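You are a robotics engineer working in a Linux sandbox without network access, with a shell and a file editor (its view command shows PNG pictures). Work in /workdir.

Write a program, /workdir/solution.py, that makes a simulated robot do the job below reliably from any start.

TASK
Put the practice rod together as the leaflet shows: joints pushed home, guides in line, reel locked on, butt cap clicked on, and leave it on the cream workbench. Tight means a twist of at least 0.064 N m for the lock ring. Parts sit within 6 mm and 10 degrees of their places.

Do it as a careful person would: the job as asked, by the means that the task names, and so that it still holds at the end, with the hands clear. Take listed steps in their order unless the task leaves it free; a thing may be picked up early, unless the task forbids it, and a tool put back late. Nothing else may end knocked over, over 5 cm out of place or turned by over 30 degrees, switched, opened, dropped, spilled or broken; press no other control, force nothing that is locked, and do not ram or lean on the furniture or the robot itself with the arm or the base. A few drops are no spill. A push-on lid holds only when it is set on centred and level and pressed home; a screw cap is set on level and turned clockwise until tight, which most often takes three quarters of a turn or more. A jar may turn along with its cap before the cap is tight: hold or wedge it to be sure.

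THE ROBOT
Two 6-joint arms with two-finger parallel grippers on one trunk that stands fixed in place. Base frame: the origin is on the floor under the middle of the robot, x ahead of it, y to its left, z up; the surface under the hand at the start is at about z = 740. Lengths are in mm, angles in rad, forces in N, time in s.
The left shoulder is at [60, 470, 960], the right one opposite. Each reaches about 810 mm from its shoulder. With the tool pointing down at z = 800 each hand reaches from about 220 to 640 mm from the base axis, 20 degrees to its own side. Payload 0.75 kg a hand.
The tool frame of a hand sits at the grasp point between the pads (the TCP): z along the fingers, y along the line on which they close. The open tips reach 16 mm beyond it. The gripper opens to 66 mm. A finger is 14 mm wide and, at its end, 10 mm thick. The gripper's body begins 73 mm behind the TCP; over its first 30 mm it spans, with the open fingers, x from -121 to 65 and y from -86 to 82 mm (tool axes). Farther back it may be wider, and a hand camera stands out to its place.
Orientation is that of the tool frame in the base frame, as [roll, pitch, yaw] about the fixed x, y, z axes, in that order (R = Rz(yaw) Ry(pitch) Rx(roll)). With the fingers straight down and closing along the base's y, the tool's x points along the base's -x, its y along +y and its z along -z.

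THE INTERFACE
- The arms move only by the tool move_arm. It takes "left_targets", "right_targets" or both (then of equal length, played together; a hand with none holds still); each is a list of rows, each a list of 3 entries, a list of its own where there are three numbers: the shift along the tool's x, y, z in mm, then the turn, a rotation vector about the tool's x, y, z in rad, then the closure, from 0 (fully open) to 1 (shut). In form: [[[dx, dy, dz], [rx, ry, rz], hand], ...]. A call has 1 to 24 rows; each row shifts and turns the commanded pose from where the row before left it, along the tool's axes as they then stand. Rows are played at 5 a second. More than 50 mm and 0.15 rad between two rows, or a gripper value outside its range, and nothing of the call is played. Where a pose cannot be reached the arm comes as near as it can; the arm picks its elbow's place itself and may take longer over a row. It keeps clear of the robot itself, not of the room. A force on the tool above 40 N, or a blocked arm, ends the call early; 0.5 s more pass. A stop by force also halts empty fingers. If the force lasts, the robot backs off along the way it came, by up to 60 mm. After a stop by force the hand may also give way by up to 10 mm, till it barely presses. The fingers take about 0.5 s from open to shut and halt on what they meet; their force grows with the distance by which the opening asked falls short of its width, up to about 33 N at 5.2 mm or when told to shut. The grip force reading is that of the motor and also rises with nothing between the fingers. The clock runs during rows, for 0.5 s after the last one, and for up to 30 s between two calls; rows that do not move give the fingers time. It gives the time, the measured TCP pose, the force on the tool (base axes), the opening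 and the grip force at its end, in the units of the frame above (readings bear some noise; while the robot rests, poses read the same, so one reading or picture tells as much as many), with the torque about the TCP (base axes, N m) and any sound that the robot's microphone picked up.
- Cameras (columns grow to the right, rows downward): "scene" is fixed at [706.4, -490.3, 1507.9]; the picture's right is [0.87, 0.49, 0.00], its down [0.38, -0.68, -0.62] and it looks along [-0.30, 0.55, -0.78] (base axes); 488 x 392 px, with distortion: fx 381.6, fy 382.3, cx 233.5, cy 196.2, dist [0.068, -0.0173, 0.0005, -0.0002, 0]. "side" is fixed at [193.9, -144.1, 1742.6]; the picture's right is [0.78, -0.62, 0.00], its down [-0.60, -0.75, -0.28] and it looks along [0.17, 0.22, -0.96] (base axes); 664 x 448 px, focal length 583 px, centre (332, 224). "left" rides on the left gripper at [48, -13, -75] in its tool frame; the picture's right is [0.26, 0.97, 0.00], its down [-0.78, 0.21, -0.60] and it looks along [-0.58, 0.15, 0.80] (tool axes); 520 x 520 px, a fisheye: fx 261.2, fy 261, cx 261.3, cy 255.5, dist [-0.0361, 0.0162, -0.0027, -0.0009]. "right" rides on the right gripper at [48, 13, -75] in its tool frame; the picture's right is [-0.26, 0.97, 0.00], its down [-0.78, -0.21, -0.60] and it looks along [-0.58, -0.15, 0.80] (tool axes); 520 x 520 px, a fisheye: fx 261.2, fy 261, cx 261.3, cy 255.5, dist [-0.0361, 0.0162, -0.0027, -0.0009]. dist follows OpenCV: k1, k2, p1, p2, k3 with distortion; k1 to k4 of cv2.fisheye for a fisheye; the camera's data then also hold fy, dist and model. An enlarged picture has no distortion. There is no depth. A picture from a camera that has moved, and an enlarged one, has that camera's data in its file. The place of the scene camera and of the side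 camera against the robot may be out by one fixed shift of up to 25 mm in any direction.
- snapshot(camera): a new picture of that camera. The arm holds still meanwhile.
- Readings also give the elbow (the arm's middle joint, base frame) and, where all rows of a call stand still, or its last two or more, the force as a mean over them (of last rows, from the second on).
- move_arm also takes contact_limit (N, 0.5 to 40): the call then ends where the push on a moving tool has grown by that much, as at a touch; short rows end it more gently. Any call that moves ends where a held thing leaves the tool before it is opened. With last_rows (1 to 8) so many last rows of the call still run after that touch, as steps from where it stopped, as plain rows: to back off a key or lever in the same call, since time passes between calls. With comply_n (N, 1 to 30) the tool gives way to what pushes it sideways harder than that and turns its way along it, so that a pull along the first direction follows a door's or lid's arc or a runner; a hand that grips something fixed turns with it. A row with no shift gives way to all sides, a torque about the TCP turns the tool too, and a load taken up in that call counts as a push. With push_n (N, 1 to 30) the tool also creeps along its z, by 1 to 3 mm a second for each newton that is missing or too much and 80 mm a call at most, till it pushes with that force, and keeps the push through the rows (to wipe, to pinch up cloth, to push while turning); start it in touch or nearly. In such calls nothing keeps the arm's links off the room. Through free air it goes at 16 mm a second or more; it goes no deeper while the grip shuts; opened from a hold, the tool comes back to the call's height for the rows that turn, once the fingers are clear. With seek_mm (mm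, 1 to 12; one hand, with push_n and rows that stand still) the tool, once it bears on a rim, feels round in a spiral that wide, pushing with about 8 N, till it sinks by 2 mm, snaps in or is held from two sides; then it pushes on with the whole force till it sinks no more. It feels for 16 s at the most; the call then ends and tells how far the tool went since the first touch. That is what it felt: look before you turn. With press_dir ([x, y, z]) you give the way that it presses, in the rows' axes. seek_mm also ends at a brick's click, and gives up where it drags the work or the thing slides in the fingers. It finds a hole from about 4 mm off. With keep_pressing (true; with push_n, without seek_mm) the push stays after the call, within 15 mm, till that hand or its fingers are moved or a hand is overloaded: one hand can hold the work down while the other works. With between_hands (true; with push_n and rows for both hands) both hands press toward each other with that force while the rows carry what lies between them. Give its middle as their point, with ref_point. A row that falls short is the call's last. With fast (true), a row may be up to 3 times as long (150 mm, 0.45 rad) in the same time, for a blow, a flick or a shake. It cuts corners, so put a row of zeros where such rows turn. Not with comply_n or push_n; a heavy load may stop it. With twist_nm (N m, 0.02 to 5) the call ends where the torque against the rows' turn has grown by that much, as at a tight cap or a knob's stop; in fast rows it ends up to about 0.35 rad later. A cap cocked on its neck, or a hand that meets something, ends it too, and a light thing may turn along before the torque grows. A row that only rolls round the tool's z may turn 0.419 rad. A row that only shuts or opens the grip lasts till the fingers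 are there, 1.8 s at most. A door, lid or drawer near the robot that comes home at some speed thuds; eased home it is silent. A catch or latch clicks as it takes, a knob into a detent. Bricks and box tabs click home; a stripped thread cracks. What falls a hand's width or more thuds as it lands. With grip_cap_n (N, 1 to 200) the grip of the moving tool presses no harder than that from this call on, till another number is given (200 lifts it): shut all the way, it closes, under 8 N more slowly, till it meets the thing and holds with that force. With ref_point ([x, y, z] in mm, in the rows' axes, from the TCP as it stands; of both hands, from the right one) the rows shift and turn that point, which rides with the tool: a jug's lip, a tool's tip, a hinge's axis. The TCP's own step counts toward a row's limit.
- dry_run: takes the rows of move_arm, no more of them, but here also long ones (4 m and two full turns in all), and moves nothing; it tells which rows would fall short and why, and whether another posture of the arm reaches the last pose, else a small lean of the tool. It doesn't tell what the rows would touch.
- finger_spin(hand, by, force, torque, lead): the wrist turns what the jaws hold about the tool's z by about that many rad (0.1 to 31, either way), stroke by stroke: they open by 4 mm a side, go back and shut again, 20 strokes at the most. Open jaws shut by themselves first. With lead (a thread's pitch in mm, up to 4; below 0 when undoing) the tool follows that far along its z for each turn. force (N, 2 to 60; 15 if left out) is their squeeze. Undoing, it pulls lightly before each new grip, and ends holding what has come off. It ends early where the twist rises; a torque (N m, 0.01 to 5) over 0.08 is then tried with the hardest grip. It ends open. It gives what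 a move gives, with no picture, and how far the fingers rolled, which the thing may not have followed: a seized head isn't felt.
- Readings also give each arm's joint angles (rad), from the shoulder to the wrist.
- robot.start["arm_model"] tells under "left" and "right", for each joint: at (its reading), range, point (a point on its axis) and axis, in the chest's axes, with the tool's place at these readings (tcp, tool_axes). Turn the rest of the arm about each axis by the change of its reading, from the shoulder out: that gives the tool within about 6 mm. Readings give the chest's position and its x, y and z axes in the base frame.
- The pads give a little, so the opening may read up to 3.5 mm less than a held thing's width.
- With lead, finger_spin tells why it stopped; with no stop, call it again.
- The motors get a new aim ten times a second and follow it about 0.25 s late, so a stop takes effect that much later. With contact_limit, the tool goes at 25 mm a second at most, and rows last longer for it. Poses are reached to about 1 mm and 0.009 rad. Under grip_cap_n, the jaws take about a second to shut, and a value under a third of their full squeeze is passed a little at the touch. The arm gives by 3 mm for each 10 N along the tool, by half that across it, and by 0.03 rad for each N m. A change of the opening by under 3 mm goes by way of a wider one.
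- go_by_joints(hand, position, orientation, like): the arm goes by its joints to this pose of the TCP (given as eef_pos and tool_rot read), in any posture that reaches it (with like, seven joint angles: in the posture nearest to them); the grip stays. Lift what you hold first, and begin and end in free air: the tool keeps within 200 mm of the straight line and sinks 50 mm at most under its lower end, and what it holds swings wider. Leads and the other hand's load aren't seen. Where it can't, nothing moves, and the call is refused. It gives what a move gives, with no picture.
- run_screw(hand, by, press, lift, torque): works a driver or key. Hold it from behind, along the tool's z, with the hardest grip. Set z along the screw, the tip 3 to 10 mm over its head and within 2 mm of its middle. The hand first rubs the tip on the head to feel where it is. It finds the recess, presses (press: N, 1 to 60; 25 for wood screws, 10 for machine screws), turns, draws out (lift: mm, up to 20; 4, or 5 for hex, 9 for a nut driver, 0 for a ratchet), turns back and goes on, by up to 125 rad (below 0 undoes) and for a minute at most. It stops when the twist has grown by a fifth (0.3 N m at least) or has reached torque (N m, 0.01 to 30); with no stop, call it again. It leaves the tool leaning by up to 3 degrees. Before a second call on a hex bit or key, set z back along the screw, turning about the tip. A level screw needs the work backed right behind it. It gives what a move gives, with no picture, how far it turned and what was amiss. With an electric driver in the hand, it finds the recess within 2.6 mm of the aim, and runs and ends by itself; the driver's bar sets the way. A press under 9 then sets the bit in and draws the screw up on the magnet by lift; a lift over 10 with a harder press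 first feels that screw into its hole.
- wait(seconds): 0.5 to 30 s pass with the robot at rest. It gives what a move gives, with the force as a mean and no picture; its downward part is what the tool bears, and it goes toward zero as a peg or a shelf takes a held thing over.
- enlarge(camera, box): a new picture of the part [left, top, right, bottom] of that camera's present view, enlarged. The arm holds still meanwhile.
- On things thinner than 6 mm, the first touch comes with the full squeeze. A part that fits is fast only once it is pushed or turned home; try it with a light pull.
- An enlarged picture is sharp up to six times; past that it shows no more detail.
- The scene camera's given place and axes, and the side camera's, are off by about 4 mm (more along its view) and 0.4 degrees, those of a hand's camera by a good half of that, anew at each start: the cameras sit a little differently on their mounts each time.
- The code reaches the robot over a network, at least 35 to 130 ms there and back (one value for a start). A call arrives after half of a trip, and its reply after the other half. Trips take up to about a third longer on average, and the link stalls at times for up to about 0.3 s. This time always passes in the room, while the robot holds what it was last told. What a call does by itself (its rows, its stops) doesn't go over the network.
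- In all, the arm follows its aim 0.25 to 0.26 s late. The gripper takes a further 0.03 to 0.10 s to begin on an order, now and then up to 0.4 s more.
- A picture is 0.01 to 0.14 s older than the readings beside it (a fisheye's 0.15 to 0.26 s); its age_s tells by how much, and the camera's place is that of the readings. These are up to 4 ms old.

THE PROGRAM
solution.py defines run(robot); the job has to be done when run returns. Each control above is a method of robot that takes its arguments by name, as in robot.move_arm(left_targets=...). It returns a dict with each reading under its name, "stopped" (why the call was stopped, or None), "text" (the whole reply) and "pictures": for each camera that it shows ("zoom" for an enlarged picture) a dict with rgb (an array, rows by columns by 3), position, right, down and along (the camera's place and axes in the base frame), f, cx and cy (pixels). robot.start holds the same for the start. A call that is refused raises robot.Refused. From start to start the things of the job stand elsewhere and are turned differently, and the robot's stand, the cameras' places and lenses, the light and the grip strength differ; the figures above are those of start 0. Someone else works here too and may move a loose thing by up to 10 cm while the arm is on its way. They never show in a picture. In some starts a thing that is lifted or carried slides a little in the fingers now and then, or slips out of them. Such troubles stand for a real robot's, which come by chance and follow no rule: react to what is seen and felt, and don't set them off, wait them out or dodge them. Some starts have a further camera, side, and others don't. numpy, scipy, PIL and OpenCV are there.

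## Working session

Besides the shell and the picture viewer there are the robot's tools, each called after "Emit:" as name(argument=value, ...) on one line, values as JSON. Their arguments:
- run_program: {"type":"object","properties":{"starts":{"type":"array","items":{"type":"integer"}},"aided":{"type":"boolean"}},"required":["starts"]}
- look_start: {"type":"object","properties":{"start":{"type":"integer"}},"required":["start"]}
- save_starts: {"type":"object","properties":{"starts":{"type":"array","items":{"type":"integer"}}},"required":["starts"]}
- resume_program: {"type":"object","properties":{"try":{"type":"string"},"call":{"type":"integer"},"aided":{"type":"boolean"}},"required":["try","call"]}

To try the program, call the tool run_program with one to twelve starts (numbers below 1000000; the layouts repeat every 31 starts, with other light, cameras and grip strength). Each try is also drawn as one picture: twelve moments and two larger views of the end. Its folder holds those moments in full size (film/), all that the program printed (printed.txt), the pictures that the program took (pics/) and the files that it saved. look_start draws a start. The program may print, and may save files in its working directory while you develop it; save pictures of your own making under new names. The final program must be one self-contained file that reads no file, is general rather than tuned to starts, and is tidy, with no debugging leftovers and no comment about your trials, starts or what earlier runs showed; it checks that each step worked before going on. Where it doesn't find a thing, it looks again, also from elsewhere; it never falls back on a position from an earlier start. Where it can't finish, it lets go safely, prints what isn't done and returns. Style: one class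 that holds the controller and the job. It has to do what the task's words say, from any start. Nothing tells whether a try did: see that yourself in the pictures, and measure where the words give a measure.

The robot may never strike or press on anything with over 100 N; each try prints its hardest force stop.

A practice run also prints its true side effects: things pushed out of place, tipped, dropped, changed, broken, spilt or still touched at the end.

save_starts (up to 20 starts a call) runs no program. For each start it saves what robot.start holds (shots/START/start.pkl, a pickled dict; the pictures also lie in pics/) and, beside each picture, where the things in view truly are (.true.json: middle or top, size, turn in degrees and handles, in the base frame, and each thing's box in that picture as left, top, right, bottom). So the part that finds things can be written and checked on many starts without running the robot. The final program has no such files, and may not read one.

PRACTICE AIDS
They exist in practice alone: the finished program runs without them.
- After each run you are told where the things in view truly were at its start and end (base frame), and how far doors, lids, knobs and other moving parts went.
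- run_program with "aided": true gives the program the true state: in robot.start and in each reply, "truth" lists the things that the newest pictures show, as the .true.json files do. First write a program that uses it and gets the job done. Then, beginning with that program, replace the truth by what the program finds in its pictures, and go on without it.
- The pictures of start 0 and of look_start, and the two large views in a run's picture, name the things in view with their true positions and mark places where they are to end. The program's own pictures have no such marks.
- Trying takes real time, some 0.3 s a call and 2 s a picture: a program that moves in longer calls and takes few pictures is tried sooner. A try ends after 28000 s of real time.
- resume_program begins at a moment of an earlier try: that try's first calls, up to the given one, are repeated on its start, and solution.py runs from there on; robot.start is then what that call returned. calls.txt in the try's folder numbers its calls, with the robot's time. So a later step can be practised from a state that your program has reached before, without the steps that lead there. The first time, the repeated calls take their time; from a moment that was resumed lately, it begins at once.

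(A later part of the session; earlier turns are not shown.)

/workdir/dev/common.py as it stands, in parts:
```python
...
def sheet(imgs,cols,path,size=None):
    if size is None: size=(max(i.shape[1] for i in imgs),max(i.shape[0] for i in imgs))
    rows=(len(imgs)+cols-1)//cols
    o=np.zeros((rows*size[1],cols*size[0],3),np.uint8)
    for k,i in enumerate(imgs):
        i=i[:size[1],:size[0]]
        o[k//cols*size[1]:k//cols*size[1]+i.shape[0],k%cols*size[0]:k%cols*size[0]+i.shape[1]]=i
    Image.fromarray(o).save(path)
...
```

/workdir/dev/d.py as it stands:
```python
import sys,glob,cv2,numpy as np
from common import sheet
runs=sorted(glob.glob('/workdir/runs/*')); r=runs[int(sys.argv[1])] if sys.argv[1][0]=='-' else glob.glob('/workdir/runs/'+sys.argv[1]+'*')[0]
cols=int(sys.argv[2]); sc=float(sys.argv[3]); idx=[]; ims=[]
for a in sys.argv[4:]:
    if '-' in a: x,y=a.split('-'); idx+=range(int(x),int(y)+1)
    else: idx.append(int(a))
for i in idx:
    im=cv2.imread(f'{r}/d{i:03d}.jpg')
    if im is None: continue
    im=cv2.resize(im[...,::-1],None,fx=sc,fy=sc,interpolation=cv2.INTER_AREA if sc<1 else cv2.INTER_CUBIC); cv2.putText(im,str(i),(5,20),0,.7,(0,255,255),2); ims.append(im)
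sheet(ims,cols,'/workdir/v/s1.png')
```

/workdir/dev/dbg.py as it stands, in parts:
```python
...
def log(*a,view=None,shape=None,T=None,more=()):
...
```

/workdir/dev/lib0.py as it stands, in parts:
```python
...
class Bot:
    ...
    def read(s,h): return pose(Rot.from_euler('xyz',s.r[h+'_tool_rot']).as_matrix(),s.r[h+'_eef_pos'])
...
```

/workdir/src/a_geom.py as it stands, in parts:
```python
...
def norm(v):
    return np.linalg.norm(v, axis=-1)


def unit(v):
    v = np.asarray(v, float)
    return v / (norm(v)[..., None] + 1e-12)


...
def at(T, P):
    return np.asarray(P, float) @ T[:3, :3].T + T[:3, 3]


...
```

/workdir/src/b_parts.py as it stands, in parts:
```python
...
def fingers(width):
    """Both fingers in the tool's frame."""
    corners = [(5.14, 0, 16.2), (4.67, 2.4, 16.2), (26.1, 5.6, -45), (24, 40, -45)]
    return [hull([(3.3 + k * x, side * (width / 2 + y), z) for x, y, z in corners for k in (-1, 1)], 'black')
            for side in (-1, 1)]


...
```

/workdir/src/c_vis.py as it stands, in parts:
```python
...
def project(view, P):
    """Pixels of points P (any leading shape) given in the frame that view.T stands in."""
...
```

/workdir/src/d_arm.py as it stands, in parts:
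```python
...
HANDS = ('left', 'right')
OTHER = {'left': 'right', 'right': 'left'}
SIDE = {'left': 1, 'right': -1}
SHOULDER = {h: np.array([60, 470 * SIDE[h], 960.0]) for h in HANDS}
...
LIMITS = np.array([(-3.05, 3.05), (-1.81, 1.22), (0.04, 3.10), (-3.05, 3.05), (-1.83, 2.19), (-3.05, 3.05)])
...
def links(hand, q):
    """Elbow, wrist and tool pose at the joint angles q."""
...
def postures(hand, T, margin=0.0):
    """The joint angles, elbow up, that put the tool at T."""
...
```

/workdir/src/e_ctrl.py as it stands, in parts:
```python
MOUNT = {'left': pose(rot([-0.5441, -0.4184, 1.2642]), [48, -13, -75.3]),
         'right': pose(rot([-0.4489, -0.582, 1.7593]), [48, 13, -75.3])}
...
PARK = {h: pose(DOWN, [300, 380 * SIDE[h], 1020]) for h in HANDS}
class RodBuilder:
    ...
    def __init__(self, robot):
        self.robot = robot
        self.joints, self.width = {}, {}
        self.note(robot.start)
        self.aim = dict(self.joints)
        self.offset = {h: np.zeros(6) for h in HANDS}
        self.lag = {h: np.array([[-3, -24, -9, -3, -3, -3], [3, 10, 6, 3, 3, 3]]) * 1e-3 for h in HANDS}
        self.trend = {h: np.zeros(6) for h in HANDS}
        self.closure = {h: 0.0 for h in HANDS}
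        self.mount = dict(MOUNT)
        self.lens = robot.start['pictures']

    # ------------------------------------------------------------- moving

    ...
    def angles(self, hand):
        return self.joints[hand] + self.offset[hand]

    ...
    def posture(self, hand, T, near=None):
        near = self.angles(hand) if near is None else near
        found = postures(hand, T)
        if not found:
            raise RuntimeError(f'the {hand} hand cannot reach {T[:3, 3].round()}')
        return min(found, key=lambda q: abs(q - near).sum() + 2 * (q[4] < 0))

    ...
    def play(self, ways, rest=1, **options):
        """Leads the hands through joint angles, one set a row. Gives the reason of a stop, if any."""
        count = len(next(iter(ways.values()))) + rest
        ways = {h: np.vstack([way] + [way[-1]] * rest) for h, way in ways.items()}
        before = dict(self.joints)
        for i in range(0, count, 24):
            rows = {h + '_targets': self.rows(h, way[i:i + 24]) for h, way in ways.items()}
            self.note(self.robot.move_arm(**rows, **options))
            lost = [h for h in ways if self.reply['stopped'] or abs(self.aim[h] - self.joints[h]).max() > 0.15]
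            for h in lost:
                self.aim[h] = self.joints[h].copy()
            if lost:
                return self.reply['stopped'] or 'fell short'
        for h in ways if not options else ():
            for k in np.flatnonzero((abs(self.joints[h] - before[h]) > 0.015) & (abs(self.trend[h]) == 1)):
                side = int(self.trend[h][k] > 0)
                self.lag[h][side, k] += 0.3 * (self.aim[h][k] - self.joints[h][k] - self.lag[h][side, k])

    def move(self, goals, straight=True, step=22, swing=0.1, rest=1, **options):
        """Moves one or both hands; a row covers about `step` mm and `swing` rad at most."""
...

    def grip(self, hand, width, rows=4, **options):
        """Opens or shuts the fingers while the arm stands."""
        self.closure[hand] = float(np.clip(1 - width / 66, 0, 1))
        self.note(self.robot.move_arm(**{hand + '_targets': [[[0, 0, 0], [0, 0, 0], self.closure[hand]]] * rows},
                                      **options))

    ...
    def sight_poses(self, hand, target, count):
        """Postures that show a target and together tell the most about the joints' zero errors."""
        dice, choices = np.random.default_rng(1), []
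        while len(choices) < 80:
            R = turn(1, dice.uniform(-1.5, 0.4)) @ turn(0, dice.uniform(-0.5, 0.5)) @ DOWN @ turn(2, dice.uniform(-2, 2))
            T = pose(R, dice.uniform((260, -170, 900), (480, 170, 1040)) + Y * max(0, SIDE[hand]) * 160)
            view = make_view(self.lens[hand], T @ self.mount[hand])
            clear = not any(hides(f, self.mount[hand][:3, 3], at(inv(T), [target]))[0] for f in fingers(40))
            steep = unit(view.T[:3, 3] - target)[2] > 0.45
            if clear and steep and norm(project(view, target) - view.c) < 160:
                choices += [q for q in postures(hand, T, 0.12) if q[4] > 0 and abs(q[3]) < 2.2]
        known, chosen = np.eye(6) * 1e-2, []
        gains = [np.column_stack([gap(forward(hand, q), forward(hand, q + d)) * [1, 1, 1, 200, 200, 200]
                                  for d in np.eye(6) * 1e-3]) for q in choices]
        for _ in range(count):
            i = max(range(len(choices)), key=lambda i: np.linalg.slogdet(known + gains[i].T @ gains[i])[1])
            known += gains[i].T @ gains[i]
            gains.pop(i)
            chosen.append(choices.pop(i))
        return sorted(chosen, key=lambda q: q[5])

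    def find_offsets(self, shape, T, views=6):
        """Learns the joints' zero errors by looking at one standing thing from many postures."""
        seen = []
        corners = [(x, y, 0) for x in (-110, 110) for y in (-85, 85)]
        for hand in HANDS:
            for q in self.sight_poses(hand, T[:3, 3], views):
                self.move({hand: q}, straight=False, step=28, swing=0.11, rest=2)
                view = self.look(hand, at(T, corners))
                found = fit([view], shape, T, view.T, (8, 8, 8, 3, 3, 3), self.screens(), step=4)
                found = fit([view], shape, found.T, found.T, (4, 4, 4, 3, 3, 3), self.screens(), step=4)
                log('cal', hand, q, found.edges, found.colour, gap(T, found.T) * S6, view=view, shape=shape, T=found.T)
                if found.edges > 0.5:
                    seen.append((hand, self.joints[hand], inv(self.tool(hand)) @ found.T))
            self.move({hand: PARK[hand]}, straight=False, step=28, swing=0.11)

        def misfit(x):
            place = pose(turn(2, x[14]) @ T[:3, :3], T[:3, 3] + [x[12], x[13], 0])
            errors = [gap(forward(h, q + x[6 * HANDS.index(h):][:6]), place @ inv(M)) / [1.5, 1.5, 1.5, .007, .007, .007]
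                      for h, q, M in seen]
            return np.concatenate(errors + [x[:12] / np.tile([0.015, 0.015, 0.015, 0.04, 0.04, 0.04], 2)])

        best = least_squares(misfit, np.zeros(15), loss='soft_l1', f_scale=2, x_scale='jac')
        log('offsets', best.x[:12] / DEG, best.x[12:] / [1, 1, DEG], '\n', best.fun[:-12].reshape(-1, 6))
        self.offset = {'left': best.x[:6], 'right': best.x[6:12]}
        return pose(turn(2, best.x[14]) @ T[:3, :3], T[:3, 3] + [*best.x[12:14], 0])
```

Emit:
run_program(starts=[0,5], aided=true)

```text
start 0: the program crashed; ended at 369 s after 113 calls; force stops 2, the hardest at 47 N; side effects: practice tip is still touched; picture: runs/012_start0/film.png
truly, at the start (base frame, mm): cream workbench top [525.0, -20.0, 740.0], turned -90.0 degrees; red-banded rod section middle [388.0, 137.0, 764.0], turned -57.0 degrees; yellow-banded rod section middle [335.0, 105.0, 764.0], turned 118.0 degrees; green-banded rod section middle [447.0, 168.0, 765.0], turned -61.0 degrees; blue-banded rod section middle [362.0, 120.0, 758.0], turned 30.0 degrees; white-banded rod section middle [427.0, 157.0, 766.0], turned 121.0 degrees; cork-gripped butt section middle [570.0, -181.0, 766.0], turned -88.0 degrees; small fly reel middle [468.0, -103.0, 758.0], turned 153.0 degrees; lock ring middle [570.0, 69.0, 748.0], turned 116.0 degrees; butt cap middle [418.0, -268.0, 750.0], turned 110.0 degrees; section rest middle [391.0, 137.0, 754.0], turned -60.0 degrees; blue small fly reel spool middle [461.0, -106.0, 775.0], turned to 0.0 degrees (shut 0.0, open 360.0); blue small fly reel drag knob middle [461.0, -104.0, 743.0], turned to 0.0 degrees (shut 0.0, open 300.0); grip rest middle [569.0, -171.0, 752.0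], turned -88.0 degrees; leaflet middle [733.0, -76.0, 873.0], turned -94.0 degrees
truly, at the end (base frame, mm): cream workbench top [525.0, -20.0, 740.0], turned -90.0 degrees; red-banded rod section middle [412.0, -23.0, 939.0], turned 93.0 degrees; yellow-banded rod section middle [335.0, 105.0, 764.0], turned 118.0 degrees; green-banded rod section middle [447.0, 168.0, 765.0], turned -61.0 degrees; blue-banded rod section middle [362.0, 120.0, 758.0], turned 30.0 degrees; white-banded rod section middle [427.0, 157.0, 766.0], turned 121.0 degrees; cork-gripped butt section middle [570.0, -181.0, 766.0], turned -88.0 degrees; small fly reel middle [468.0, -103.0, 758.0], turned 153.0 degrees; lock ring middle [570.0, 69.0, 748.0], turned 116.0 degrees; butt cap middle [418.0, -268.0, 750.0], turned 110.0 degrees; blue small fly reel spool middle [461.0, -106.0, 775.0], turned to 0.0 degrees (shut 0.0, open 360.0); blue small fly reel drag knob middle [461.0, -104.0, 743.0], turned to 0.0 degrees (shut 0.0, open 300.0); section rest middle [391.0, 137.0, 754.0], turned -60.0 degrees; grip rest middle [569.0, -171.0, 752.0], turned -88.0 degrees; leaflet middle [733.0, -76.0, 873.0], turned -94.0 degrees
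truly, parts that move: blue small fly reel spool turns from 0 (shut) to 360 (open) degrees: 0 at the start, 0 to 0 on the way, 0 at the end; blue small fly reel drag knob turns from 0 (shut) to 300 (open) degrees: 0 at the start, 0 to 0 on the way, 0 at the end
Traceback (most recent call last):
  File "solution.py", line 796, in run
    b.move({'left':A@shift(260,0,0)@inv(HL)},straight=False)
    ~~~~~~^^^^^^^^^^^^^^^^^^^^^^^^^^^^^^^^^^^^^^^^^^^^^^^^^^
  File "solution.py", line 583, in move
    ways = {h: self.path(h, goal, straight) for h, goal in goals.items()}
               ~~~~~~~~~^^^^^^^^^^^^^^^^^^^
  File "solution.py", line 546, in path
    return np.linspace(q, goal if goal.ndim == 1 else self.posture(hand, goal, q), 25)
                                                      ~~~~~~~~~~~~^^^^^^^^^^^^^^^
  File "solution.py", line 539, in posture
    raise RuntimeError(f'the {hand} hand cannot reach {T[:3, 3].round()}')
RuntimeError: the left hand cannot reach [184. 113. 609.]

start 5: the program crashed; ended at 167 s after 75 calls; force stops 2, the hardest at 42 N; side effects: practice tip is still touched; picture: runs/012_start5/film.png
truly, at the start (base frame, mm): cream workbench top [675.0, -20.0, 740.0], turned -90.0 degrees; red-banded rod section middle [539.0, 255.0, 764.0], turned -79.0 degrees; yellow-banded rod section middle [479.0, 244.0, 764.0], turned 97.0 degrees; green-banded rod section middle [605.0, 262.0, 765.0], turned -82.0 degrees; blue-banded rod section middle [509.0, 248.0, 758.0], turned 8.0 degrees; white-banded rod section middle [583.0, 259.0, 766.0], turned 100.0 degrees; cork-gripped butt section middle [687.0, -274.0, 766.0], turned -74.0 degrees; small fly reel middle [588.0, -67.0, 758.0], turned 130.0 degrees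; lock ring middle [452.0, -265.0, 748.0], turned -102.0 degrees; butt cap middle [469.0, -72.0, 750.0], turned 49.0 degrees; section rest middle [542.0, 253.0, 754.0], turned -82.0 degrees; blue small fly reel spool middle [581.0, -67.0, 775.0], turned to 0.0 degrees (shut 0.0, open 360.0)
truly, at the end (base frame, mm): cream workbench top [675.0, -20.0, 740.0], turned -90.0 degrees; red-banded rod section middle [416.0, -38.0, 947.0], turned 90.0 degrees; yellow-banded rod section middle [479.0, 244.0, 764.0], turned 97.0 degrees; green-banded rod section middle [605.0, 262.0, 765.0], turned -82.0 degrees; blue-banded rod section middle [509.0, 248.0, 758.0], turned 8.0 degrees; white-banded rod section middle [583.0, 259.0, 766.0], turned 100.0 degrees; cork-gripped butt section middle [687.0, -274.0, 766.0], turned -74.0 degrees; small fly reel middle [588.0, -67.0, 758.0], turned 130.0 degrees; lock ring middle [452.0, -265.0, 748.0], turned -102.0 degrees; butt cap middle [469.0, -72.0, 750.0], turned 49.0 degrees; blue small fly reel spool middle [581.0, -67.0, 775.0], turned to 0.0 degrees (shut 0.0, open 360.0); section rest middle [542.0, 253.0, 754.0], turned -82.0 degrees; grip rest middle [685.0, -264.0, 752.0], turned -74.0 degrees
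truly, parts that move: blue small fly reel spool turns from 0 (shut) to 360 (open) degrees: 0 at the start, 0 to 0 on the way, 0 at the end; blue small fly reel drag knob turns from 0 (shut) to 300 (open) degrees: 0 at the start, 0 to 0 on the way, 0 at the end
Traceback (most recent call last):
  File "solution.py", line 796, in run
    b.move({'left':A@shift(260,0,0)@inv(HL)},straight=False)
    ~~~~~~^^^^^^^^^^^^^^^^^^^^^^^^^^^^^^^^^^^^^^^^^^^^^^^^^^
  File "solution.py", line 583, in move
    ways = {h: self.path(h, goal, straight) for h, goal in goals.items()}
               ~~~~~~~~~^^^^^^^^^^^^^^^^^^^
  File "solution.py", line 546, in path
    return np.linspace(q, goal if goal.ndim == 1 else self.posture(hand, goal, q), 25)
                                                      ~~~~~~~~~~~~^^^^^^^^^^^^^^^
  File "solution.py", line 539, in posture
    raise RuntimeError(f'the {hand} hand cannot reach {T[:3, 3].round()}')
RuntimeError: the left hand cannot reach [171. 221. 474.]
```

```bash
cd /workdir; sed -n '/CKPT cal/,$p' runs/012_start5/log.txt; tail -32 runs/012_start5/texts.txt | cut -c1-330; cd dev; python3 d.py 012_start5 4 .9 17-26
```

```text
 103.9  CKPT cal 34
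 109.5 [13] pick1 left red 0.90 0.51 d [ 1.24  0.05  3.2   0.38 -0.08 -0.21] doubt [0.14 0.28 0.04 3.44 0.04 0.22]
 113.6  err [ 0.21 -1.01  0.94 -0.25 -0.21  0.02]
 113.6 [14] pick2 left red 0.88 0.54 d [ 0.19 -0.37  2.23  0.45  0.01 -0.02] doubt [0.09 0.19 0.04 1.87 0.04 0.16]
 115.8  err [-0.55 -1.28  0.53 -0.04  0.   -0.13]
 115.8 [15] pick3 left red 0.89 0.55 d [-0.7  -0.44  0.38  0.14  0.1   0.13] doubt [0.09 0.15 0.03 1.8  0.03 0.14]
 115.8  before closing [0.86 0.15 0.37]
 117.8  closed left p [540.64 274.23 772.53] lag [-1.18  1.15 -0.04 -3.89 -4.98  0.4 ] F [-14.5, 5.1, 3.1] w 2.10 31.70  
 119.8  lifted left p [538.13 272.61 803.91] lag [  1.36 -35.18  -4.79  -2.02   3.69   3.16] F [-3.5, 1.7, -6.3] w 2.10 31.70  
 119.8 [16] held left red 0.79 0.29 d [-0.02  1.11 -4.33 -3.8  -0.65 -0.62] doubt [0.14 0.07 0.43 2.   0.45 0.09]
 119.8  held at [ 2.01 -0.56 -0.52] [-1.   -0.01 -0.06]
 130.4  presented left p [347.82 -45.24 926.19] lag [-7.36 -2.2  10.29 -3.84 -2.64 -4.67] F [0.3, -0.9, 2.2] w 2.10 32.30  
 136.9  right near right p [349.92  13.22 962.85] lag [ 0.23 18.8  -0.58 -2.22 -2.9  -5.52] F [-0.3, 0.1, 3.3] w 40.00 0.00  
 136.9 [17] over1 right red 0.95 0.33 d [ 0.9  -3.11 -1.82 -0.81 -1.15 -1.69] doubt [0.1  0.06 0.24 1.52 0.24 0.07]
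 140.8  right in right p [355.82  19.68 928.62] lag [ 0.02 11.06  9.93 -4.56 -8.38  8.15] F [-3.5, -7.0, 1.8] w 25.90 0.00  
 140.8 [18] over2 right red 0.93 0.49 d [-0.67  0.66 -0.71  0.92 -0.35  0.18] doubt [0.07 0.06 0.13 1.26 0.13 0.05]
 140.8  before closing [-0.01 -0.34 -1.69] [0.97 0.   0.24]
 140.8 [19] overview
 142.9  both left p [346.5  -45.5  924.27] lag [-5.36 -4.2   5.29 -7.84 -2.64 -4.67] F [1.7, 0.1, 2.1] w 2.10 32.20  
 142.9  both right p [356.33  19.7  928.05] lag [ 0.02 11.06  7.93 -2.56 -4.38  1.15] F [2.0, 2.9, 4.5] w 3.50 32.10  
 144.5  left open left p [346.31 -46.12 924.44] lag [ -5.36  -5.2    5.29 -12.84  -2.64  -4.67] F [1.0, -4.7, 0.8] w 30.00 0.10  
 144.5  left open right p [356.31  19.63 927.46] lag [ 0.02 11.06  5.93 -2.56 -2.38  1.15] F [2.0, 2.3, 2.9] w 3.40 32.40  
 145.7  left back left p [317.02 -44.74 918.26] lag [ -5.46 -29.11   9.85 -10.05  -0.19  -6.19] F [3.4, -9.4, -4.4] w 30.00 0.00  
 145.7  left back right p [356.31  19.63 927.46] lag [ 0.02 11.06  5.93 -2.56 -2.38  1.15] F [0.8, 2.5, 2.8] w 3.40 31.80  
 145.7 [20] after left red 0.92 0.14 d [-2.7   3.6  -1.13  0.48 -0.65 -1.5 ] doubt [0.13 0.26 0.05 3.88 0.07 0.22]
 145.7 [21] after right red 0.51 0.21 d [-1.07 -0.1  -7.85  2.47  1.42 -0.18] doubt [0.1  0.07 0.25 1.3  0.42 0.32]
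 152.6  holder right p [385.93 -59.1  889.18] lag [0. 0. 0. 0. 0. 0.] F [-2.6, -5.4, 0.3] w 3.40 31.80 stopped in row 23 (right hand): the force on the tool passed its limit at 40 N (the readings are from after the stop) (hand on the other arm); the commanded pose is now the measured one 
 158.1 [22] pick1 left yellow 0.87 0.14 d [-3.46  1.74 -0.02 -0.45 -0.91  0.84] doubt [1.37 1.36 1.84 3.43 0.56 0.44]
 160.8  err [-186.25 -300.5   163.74   80.33  -15.73 -102.25]
 160.8 [23] pick2 left yellow 0.85 0.14 d [ 0.68 -1.37 -0.08  0.02  0.01  0.11] doubt [0.76 1.09 1.22 2.   0.47 0.46]
 161.8  err [-187.13 -298.96  181.51   80.26  -15.55 -102.36]
 161.8 [24] pick3 left yellow 0.69 0.00 d [ 0.1   0.17  0.25 -0.07 -0.01  0.04] doubt [0.76 1.15 1.25 2.   0.47 0.47]
 161.8  before closing [-307.13 -128.86  223.75]
 163.7  closed left p [286.28 -31.49 947.42] lag [-7.  0.  0. 14. -2. 10.] F [-1.9, -4.8, 10.2] w 0.00 22.20  
 165.7  lifted left p [286.91 -26.73 954.41] lag [ -1.46 -67.05 -16.03  43.43  10.46  27.82] F [-1.9, -12.8, -11.9] w 0.00 21.60  
 165.7 [25] held left yellow 0.00 0.00 d [-0. -0.  0. -0.  0. -0.] doubt [1.5 1.5 1.5 2.  2.  2. ]
 165.7  held at [-307.13 -128.86  223.75] [0.6  0.8  0.07]
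44 move_arm {} clock: 119.8 | left joints allow a turn about the tool's z of: [1.92, -4.014]
45 snapshot {'camera': 'left'} taken
46 move_arm {} clock: 122.2 | left joints allow a turn about the tool's z of: [1.92, -4.014]
47 move_arm {} clock: 127.5 | left joints allow a turn about the tool's z of: [1.047, -5.061]
48 move_arm {} clock: 130.4 | left joints allow a turn about the tool's z of: [0.524, -5.411]
49 move_arm {} clock: 135.2 | right joints allow a turn about the tool's z of: [0.524, -5.411]
50 move_arm {} clock: 136.9 | right joints allow a turn about the tool's z of: [0.524, -5.411]
51 snapshot {'camera': 'right'} taken
52 move_arm {} clock: 138.8 | right joints allow a turn about the tool's z of: [0.524, -5.411]
53 move_arm {} clock: 140.8 | right joints allow a turn about the tool's z of: [0.524, -5.411]
54 snapshot {'camera': 'right'} taken
55 enlarge {'camera': 'side', 'box': [214.65221140751908, 216.80271087660458, 434.6522114075191, 365.2364458163636]} 3.02 times; it has an f, cx and cy of its own
56 move_arm {} clock: 142.9 | right joints allow a turn about the tool's z of: [0.524, -5.411]
57 move_arm {} clock: 144.5 | left joints allow a turn about the tool's z of: [0.524, -5.411]
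58 move_arm {} clock: 145.7 | left joints allow a turn about the tool's z of: [0.524, -5.411]
59 snapshot {'camera': 'left'} taken
60 snapshot {'camera': 'right'} taken
61 move_arm {} clock: 147.5 | left hand out of reach, approached as far as the arm can: row 3 (row 3: the arm would meet the robot's body; short by 8.0 mm and 0.0 rad) | left joints allow a turn about the tool's z of: [0.175, -0.175]
62 move_arm {} clock: 152.6 | right joints allow a turn about the tool's z of: [1.92, -4.014] | stops so far: 1, the hardest at 40 N | stopped in row 23 (right hand): the force on the tool passed its limit at 40 N (the readings are from after the stop) (hand on the other arm); the commanded pose is now the measured one
63 move_arm {} clock: 155.3 | left hand out of reach, approached as far as the arm can: row 11 (row 11: the arm would meet the other arm; short by 7.0 mm and 0.105 rad) | left joints allow a turn about the tool's z of: [1.222, 0.0] | stops so far: 2, the hardest at 40 N | stopped in row 11 (left hand): the arm was blocked (hand 
64 move_arm {} clock: 157.1 | left joints allow a turn about the tool's z of: [1.222, -0.175] | stops so far: 3, the hardest at 42 N | stopped in row 6 (left hand): the force on the tool passed its limit at 42 N (the readings are from after the stop) (hand on the other arm); the commanded pose is now the measured one
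65 move_arm {} clock: 158.1 | left hand out of reach, approached as far as the arm can: row 2 (row 2: the arm would meet the robot's body; short by 5.0 mm and 0.035 rad) | left joints allow a turn about the tool's z of: [1.396, 0.0] | stops so far: 3, the hardest at 42 N
66 snapshot {'camera': 'left'} taken
67 move_arm {} clock: 160.0 | left joints allow a turn about the tool's z of: [1.396, 0.0] | stops so far: 3, the hardest at 42 N
68 move_arm {} clock: 160.8 | left hand out of reach, approached as far as the arm can: row 1 (row 1: the arm would meet the robot's body; short by 19.0 mm and 0.105 rad) | left joints allow a turn about the tool's z of: [1.396, 0.0] | stops so far: 3, the hardest at 42 N
69 snapshot {'camera': 'left'} taken
70 move_arm {} clock: 161.8 | left hand out of reach, approached as far as the arm can: row 1 (row 1: the arm would meet the robot's body; short by 7.0 mm and 0.035 rad) | left joints allow a turn about the tool's z of: [1.396, 0.0] | stops so far: 3, the hardest at 42 N
71 snapshot {'camera': 'left'} taken
72 move_arm {} clock: 163.7 | left joints allow a turn about the tool's z of: [1.396, 0.0] | stops so far: 3, the hardest at 42 N
73 move_arm {} clock: 165.7 | left joints allow a turn about the tool's z of: [1.222, -1.396] | stops so far: 3, the hardest at 42 N
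74 snapshot {'camera': 'left'} taken
75 move_arm {} clock: 167.2 | left hand out of reach, approached as far as the arm can: row 4 (row 4: the arm would meet the other arm; short by 15.0 mm and 0.0 rad) | left joints allow a turn about the tool's z of: [0.0, 0.0] | stops so far: 3, the hardest at 42 N[ WARN:0@0.399] global loadsave.cpp:275 findDecoder imread_('/workdir/runs/012_start5/d026.jpg'): can't open/read file: check file path/integrity
```

View /workdir/v/s1.png

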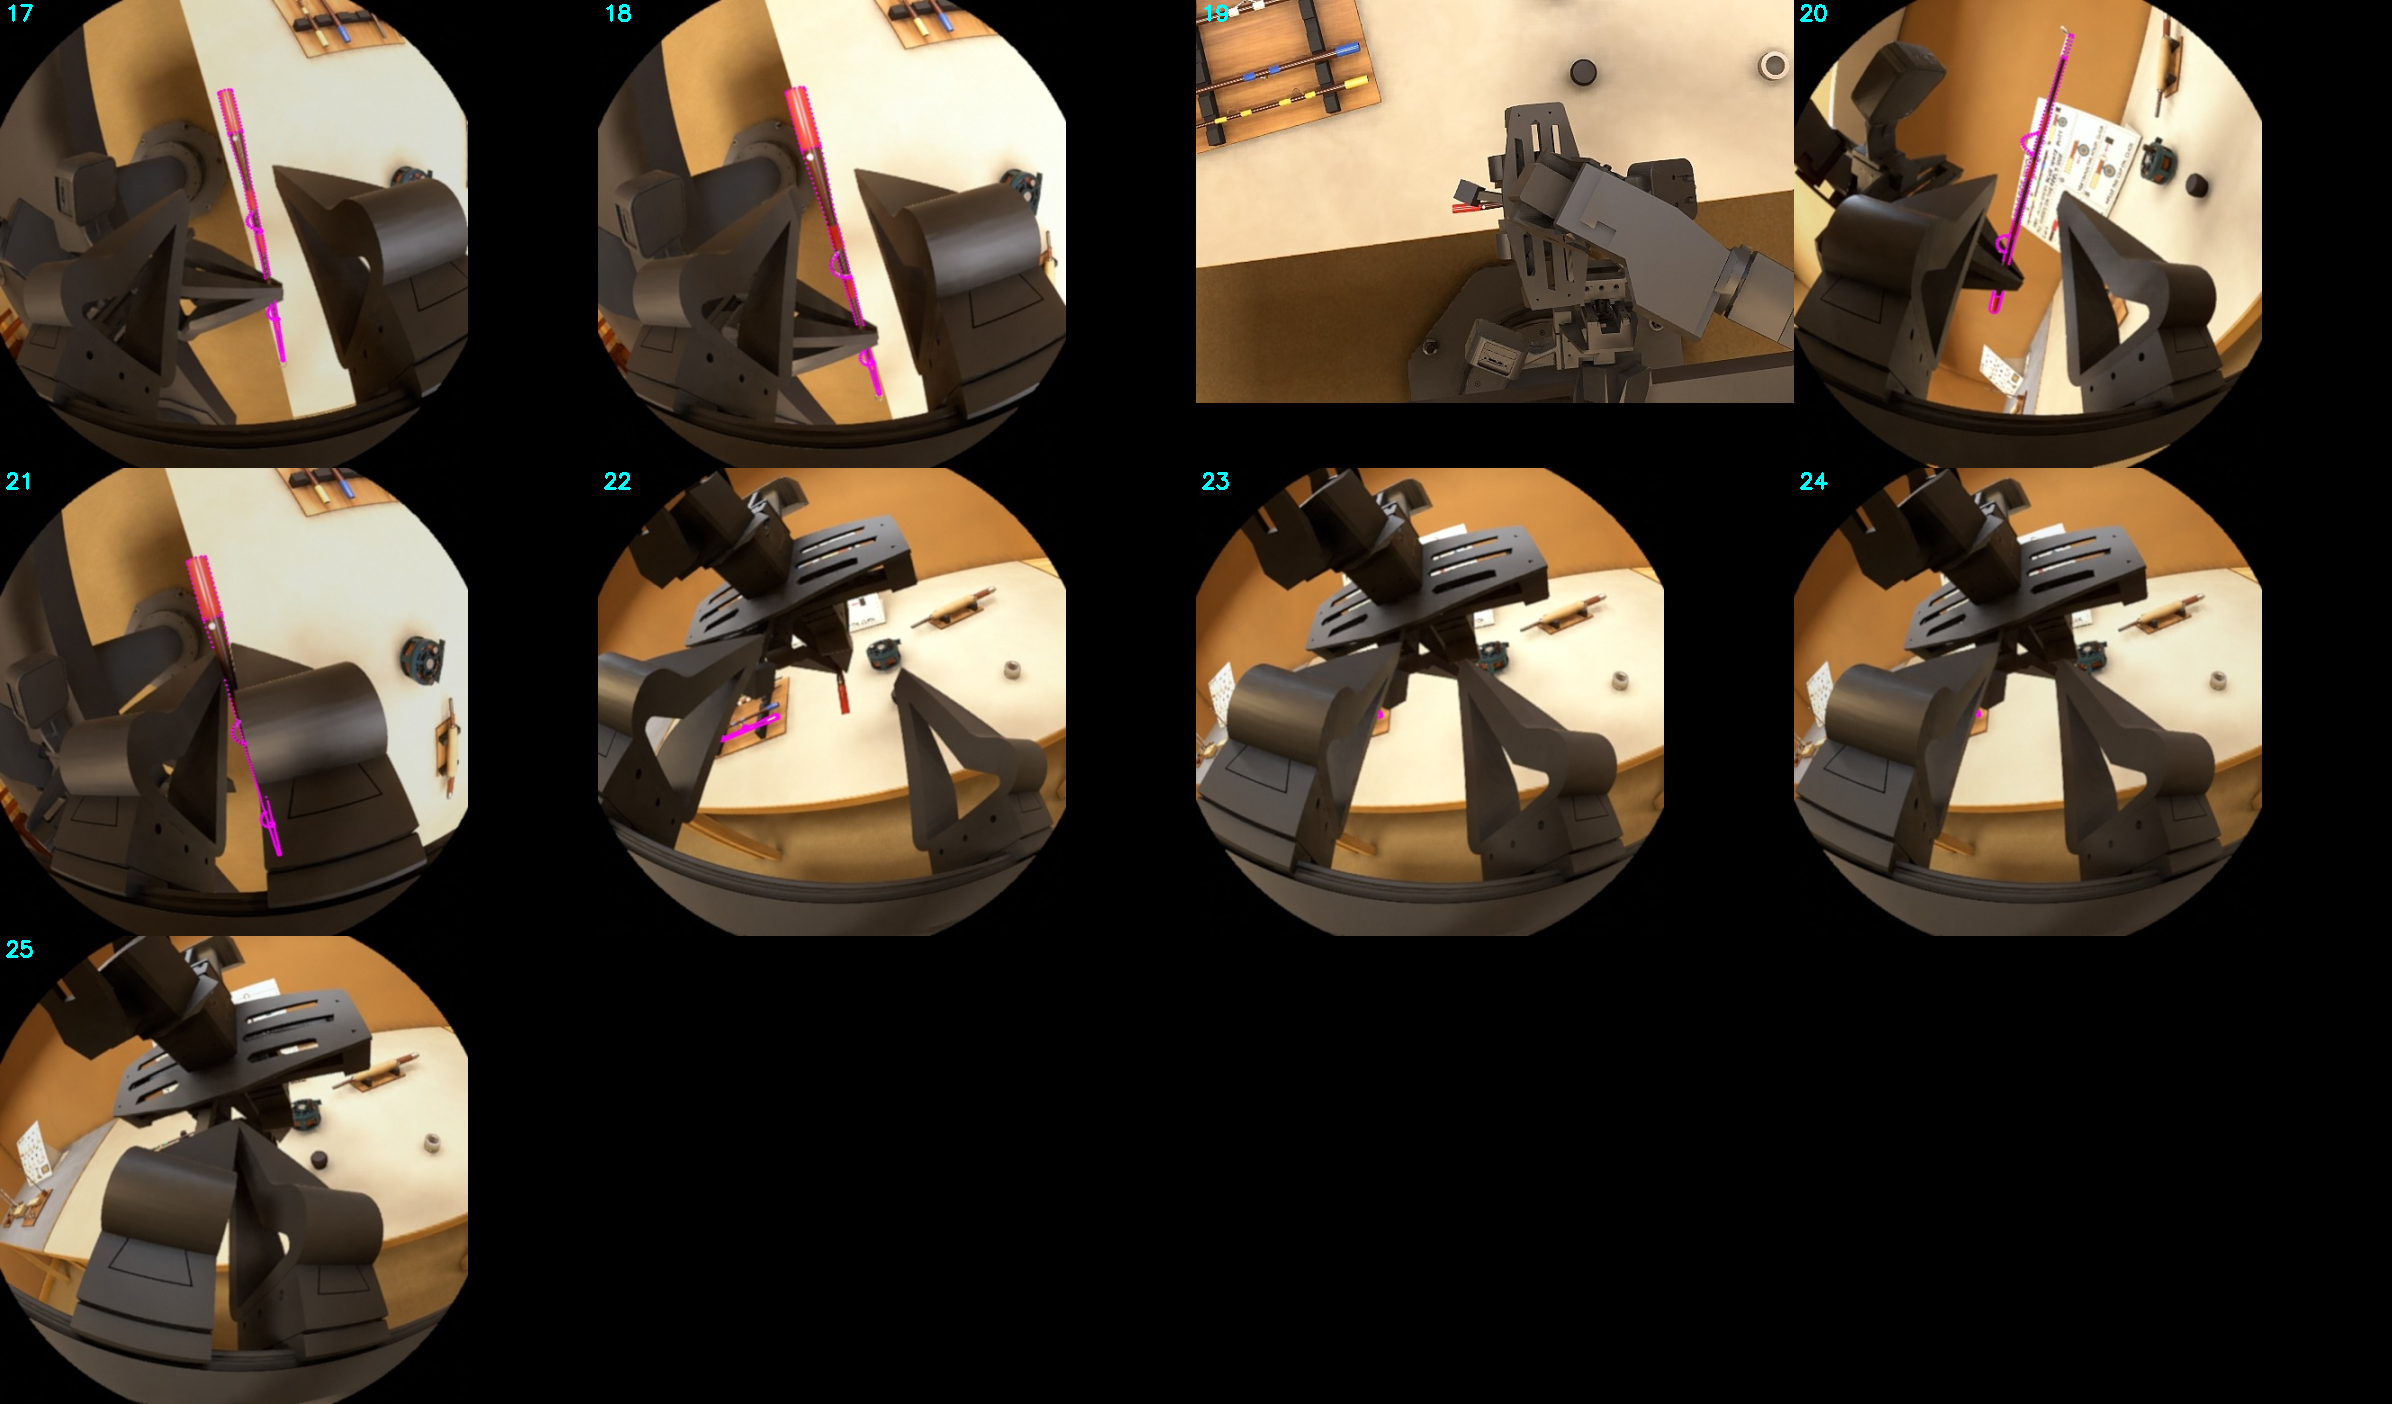

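```bash
cd /workdir/src && python3 - <<'EOF'
s=open('b_parts.py').read()
s=s.replace("corners = [(5.14, 0, 16.2), (4.67, 2.4, 16.2), (26.1, 5.6, -45), (24, 40, -45)]","corners = [(5.4, -0.2, 16.4), (5, 2.6, 16.4), (34, 0, -62), (34, 50, -62), (24, 42, -42)]")
open('b_parts.py','w').write(s)
s=open('d_arm.py').read()
s+='''

def balls(hand, q, width, load=()):
    """Balls (x, y, z, radius) that cover an arm, and balls that cover what it holds."""
    elbow, wrist, T = links(hand, q)
    body = [(3, side * (width / 2 + y), z, r) for side in (-1, 1)
            for y, z, r in ((2, 10, 7), (6, -3, 12), (12, -22, 18), (24, -48, 26))]
    body += [(0, y, -88, 34 - abs(y) / 8) for y in (-62, -31, 0, 31, 62)]
    body += [(50, -13 * SIDE[hand], -80, 18), (-92, 0, -96, 33), (-50, 0, -105, 24), (0, 0, -125, 38), (0, 0, -162, 38)]
    body, load = np.array(body), np.reshape(load, (-1, 4))
    arm = np.vstack([np.linspace([*wrist, 42], [*elbow, 42], 8), np.linspace([*elbow, 55], [*SHOULDER[hand], 60], 6)])
    return (np.vstack([np.column_stack([at(T, body[:, :3]), body[:, 3]]), arm]),
            np.column_stack([at(T, load[:, :3]), load[:, 3]]))


def apart(a, b):
    """The least distance between two sets of balls."""
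    if not len(a) or not len(b):
        return 1e3
    return (norm(a[:, None, :3] - b[None, :, :3]) - a[:, None, 3] - b[None, :, 3]).min()


def room_clearance(B, back):
    """How far balls stay from the things on the bench, the robot's deck, the leaflet and the next benches."""
    x, y, z, r = B.T
    deck = np.hypot(np.maximum(x - 195, 0), np.maximum(z - 832, 0))
    leaflet = np.maximum((back - x + 0.45 * (z - 740)) * 0.91, z - 1010)
    beside = np.maximum(620 - abs(y), z - 1020)
    return (np.min([z - 780, deck, leaflet, beside, 850 - x], 0) - r).min()


def rod_balls(T, start, end):
    s = np.linspace(start, end, int((end - start) / 18) + 2)
    return np.column_stack([at(T, np.outer(s, X)), np.full(len(s), 9)])
'''
open('d_arm.py','w').write(s)
s=open('e_ctrl.py').read()
s=s.replace('''        self.mount = dict(MOUNT)
''','''        self.mount = dict(MOUNT)
        self.load = {h: () for h in HANDS}
        self.back = 590.0
''')
s=s.replace('''            lost = [h for h in ways if self.reply['stopped'] or abs(self.aim[h] - self.joints[h]).max() > 0.15]
            for h in lost:
                self.aim[h] = self.joints[h].copy()
            if lost:
                return self.reply['stopped'] or 'fell short'
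''','''            if self.reply['stopped'] or 'out of reach' in self.reply['text']:
                self.aim.update({h: self.joints[h].copy() for h in ways})
                log('STOP', self.reply['stopped'] or 'fell short')
                return self.reply['stopped'] or 'fell short'
''')
s=s.replace('''    def grip(self, hand''','''    def clearance(self, hand, way):
        """The least room that an arm and its load have at each of these joint angles."""
        other = OTHER[hand]
        still = np.vstack(balls(other, self.angles(other), self.width[other], self.load[other]))
        width, room = max(self.width[hand], 66 * (1 - self.closure[hand])), []
        for q in way:
            arm, load = balls(hand, q, width, self.load[hand])
            both = np.vstack([arm[:-3], load])
            room.append(min(apart(both, still), apart(load, arm[-14:]), room_clearance(both, self.back)))
        return np.array(room)

    def travel(self, hand, goal, swing=0.11):
        """Takes a hand through free air to a pose or to joint angles, round whatever is in the way."""
        start, end = self.angles(hand), goal if goal.ndim == 1 else self.posture(hand, goal)
        ends = self.clearance(hand, (start, end))
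        weight = np.array([3, 3, 2.5, 1, 1, 0.6])

        def free(stops):
            way = np.vstack([np.linspace(a, b, int(norm((b - a) * weight) / 0.12) + 2) for a, b in zip(stops, stops[1:])])
            need = np.minimum(20, np.minimum(*[c - 3 + 25 * norm((way - q) * weight) for c, q in zip(ends, (start, end))]))
            return all((self.clearance(hand, way[k::5]) >= need[k::5]).all() for k in (2, 0, 4, 1, 3))

        dice, routes = np.random.default_rng(2), [[start, end]]
        for k in range(600):
            shares = ([0.5], [0.1], [0.9], [0.15, 0.85])[k % 4]
            common = dice.standard_normal(6) * dice.uniform(0.3, 2) / weight
            vias = [start + t * (end - start) + common + dice.standard_normal(6) * 0.2 / weight for t in shares]
            routes.append([start, *np.clip(vias, LIMITS[:, 0] + 0.1, LIMITS[:, 1] - 0.1), end])
        routes.sort(key=lambda stops: norm(np.diff(stops, axis=0) * weight).sum())
        route = next(filter(free, routes), None)
        if route is None:
            raise RuntimeError(f'no free way for the {hand} hand {ends}')
        log('travel', hand, len(route), ends)
        for q in route[1:]:
            if self.move({hand: q}, straight=False, step=28, swing=swing, rest=1):
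                raise RuntimeError(f'the {hand} hand was stopped on its way')

    def grip(self, hand''')
s=s.replace("self.move({hand: q}, straight=False, step=28, swing=0.11, rest=2)","self.travel(hand, q)")
s=s.replace("self.move({hand: PARK[hand]}, straight=False, step=28, swing=0.11)","self.travel(hand, PARK[hand])")
s=s.replace("if q[4] > 0 and abs(q[3]) < 2.2]","if q[4] > 0 and abs(q[3]) < 2.2\n                            and self.clearance(hand, [q])[0] > 25]")
open('e_ctrl.py','w').write(s)
EOF
cd ../dev && cat > t8.py <<'EOF'
from V import *
# overlay the ball model on pictures of the other hand
ims=[]
for i,h in((22,'right'),(19,'right'),(19,'left'),(20,'right'),(17,'left')):
    d=pickle.load(open(f'../runs/012_start5/d{i:03d}.pkl','rb')); v=Bag(**d); im=(255*(d['rgb']/255)**.6).astype(np.uint8)
    q=[q for q in postures(h,d['tools'][h]) if q[4]>0][0]; B,_=balls(h,q,d['width'][h])
    for c in B[:-8]:
        w=unit(c[:3]-v.T[:3,3]); e=unit(np.cross(w,[.3,.5,.8])); a=np.linspace(0,6.283,30)
        cv2.polylines(im,[project(v,c[:3]+c[3]*(np.outer(np.cos(a),e)+np.outer(np.sin(a),np.cross(w,e)))).astype(np.int32)],0,(0,255,0))
    ims.append(im)
sheet(ims,3,'../v/s1.png')
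EOF
python3 t8.py
```

```text
(no output)
```

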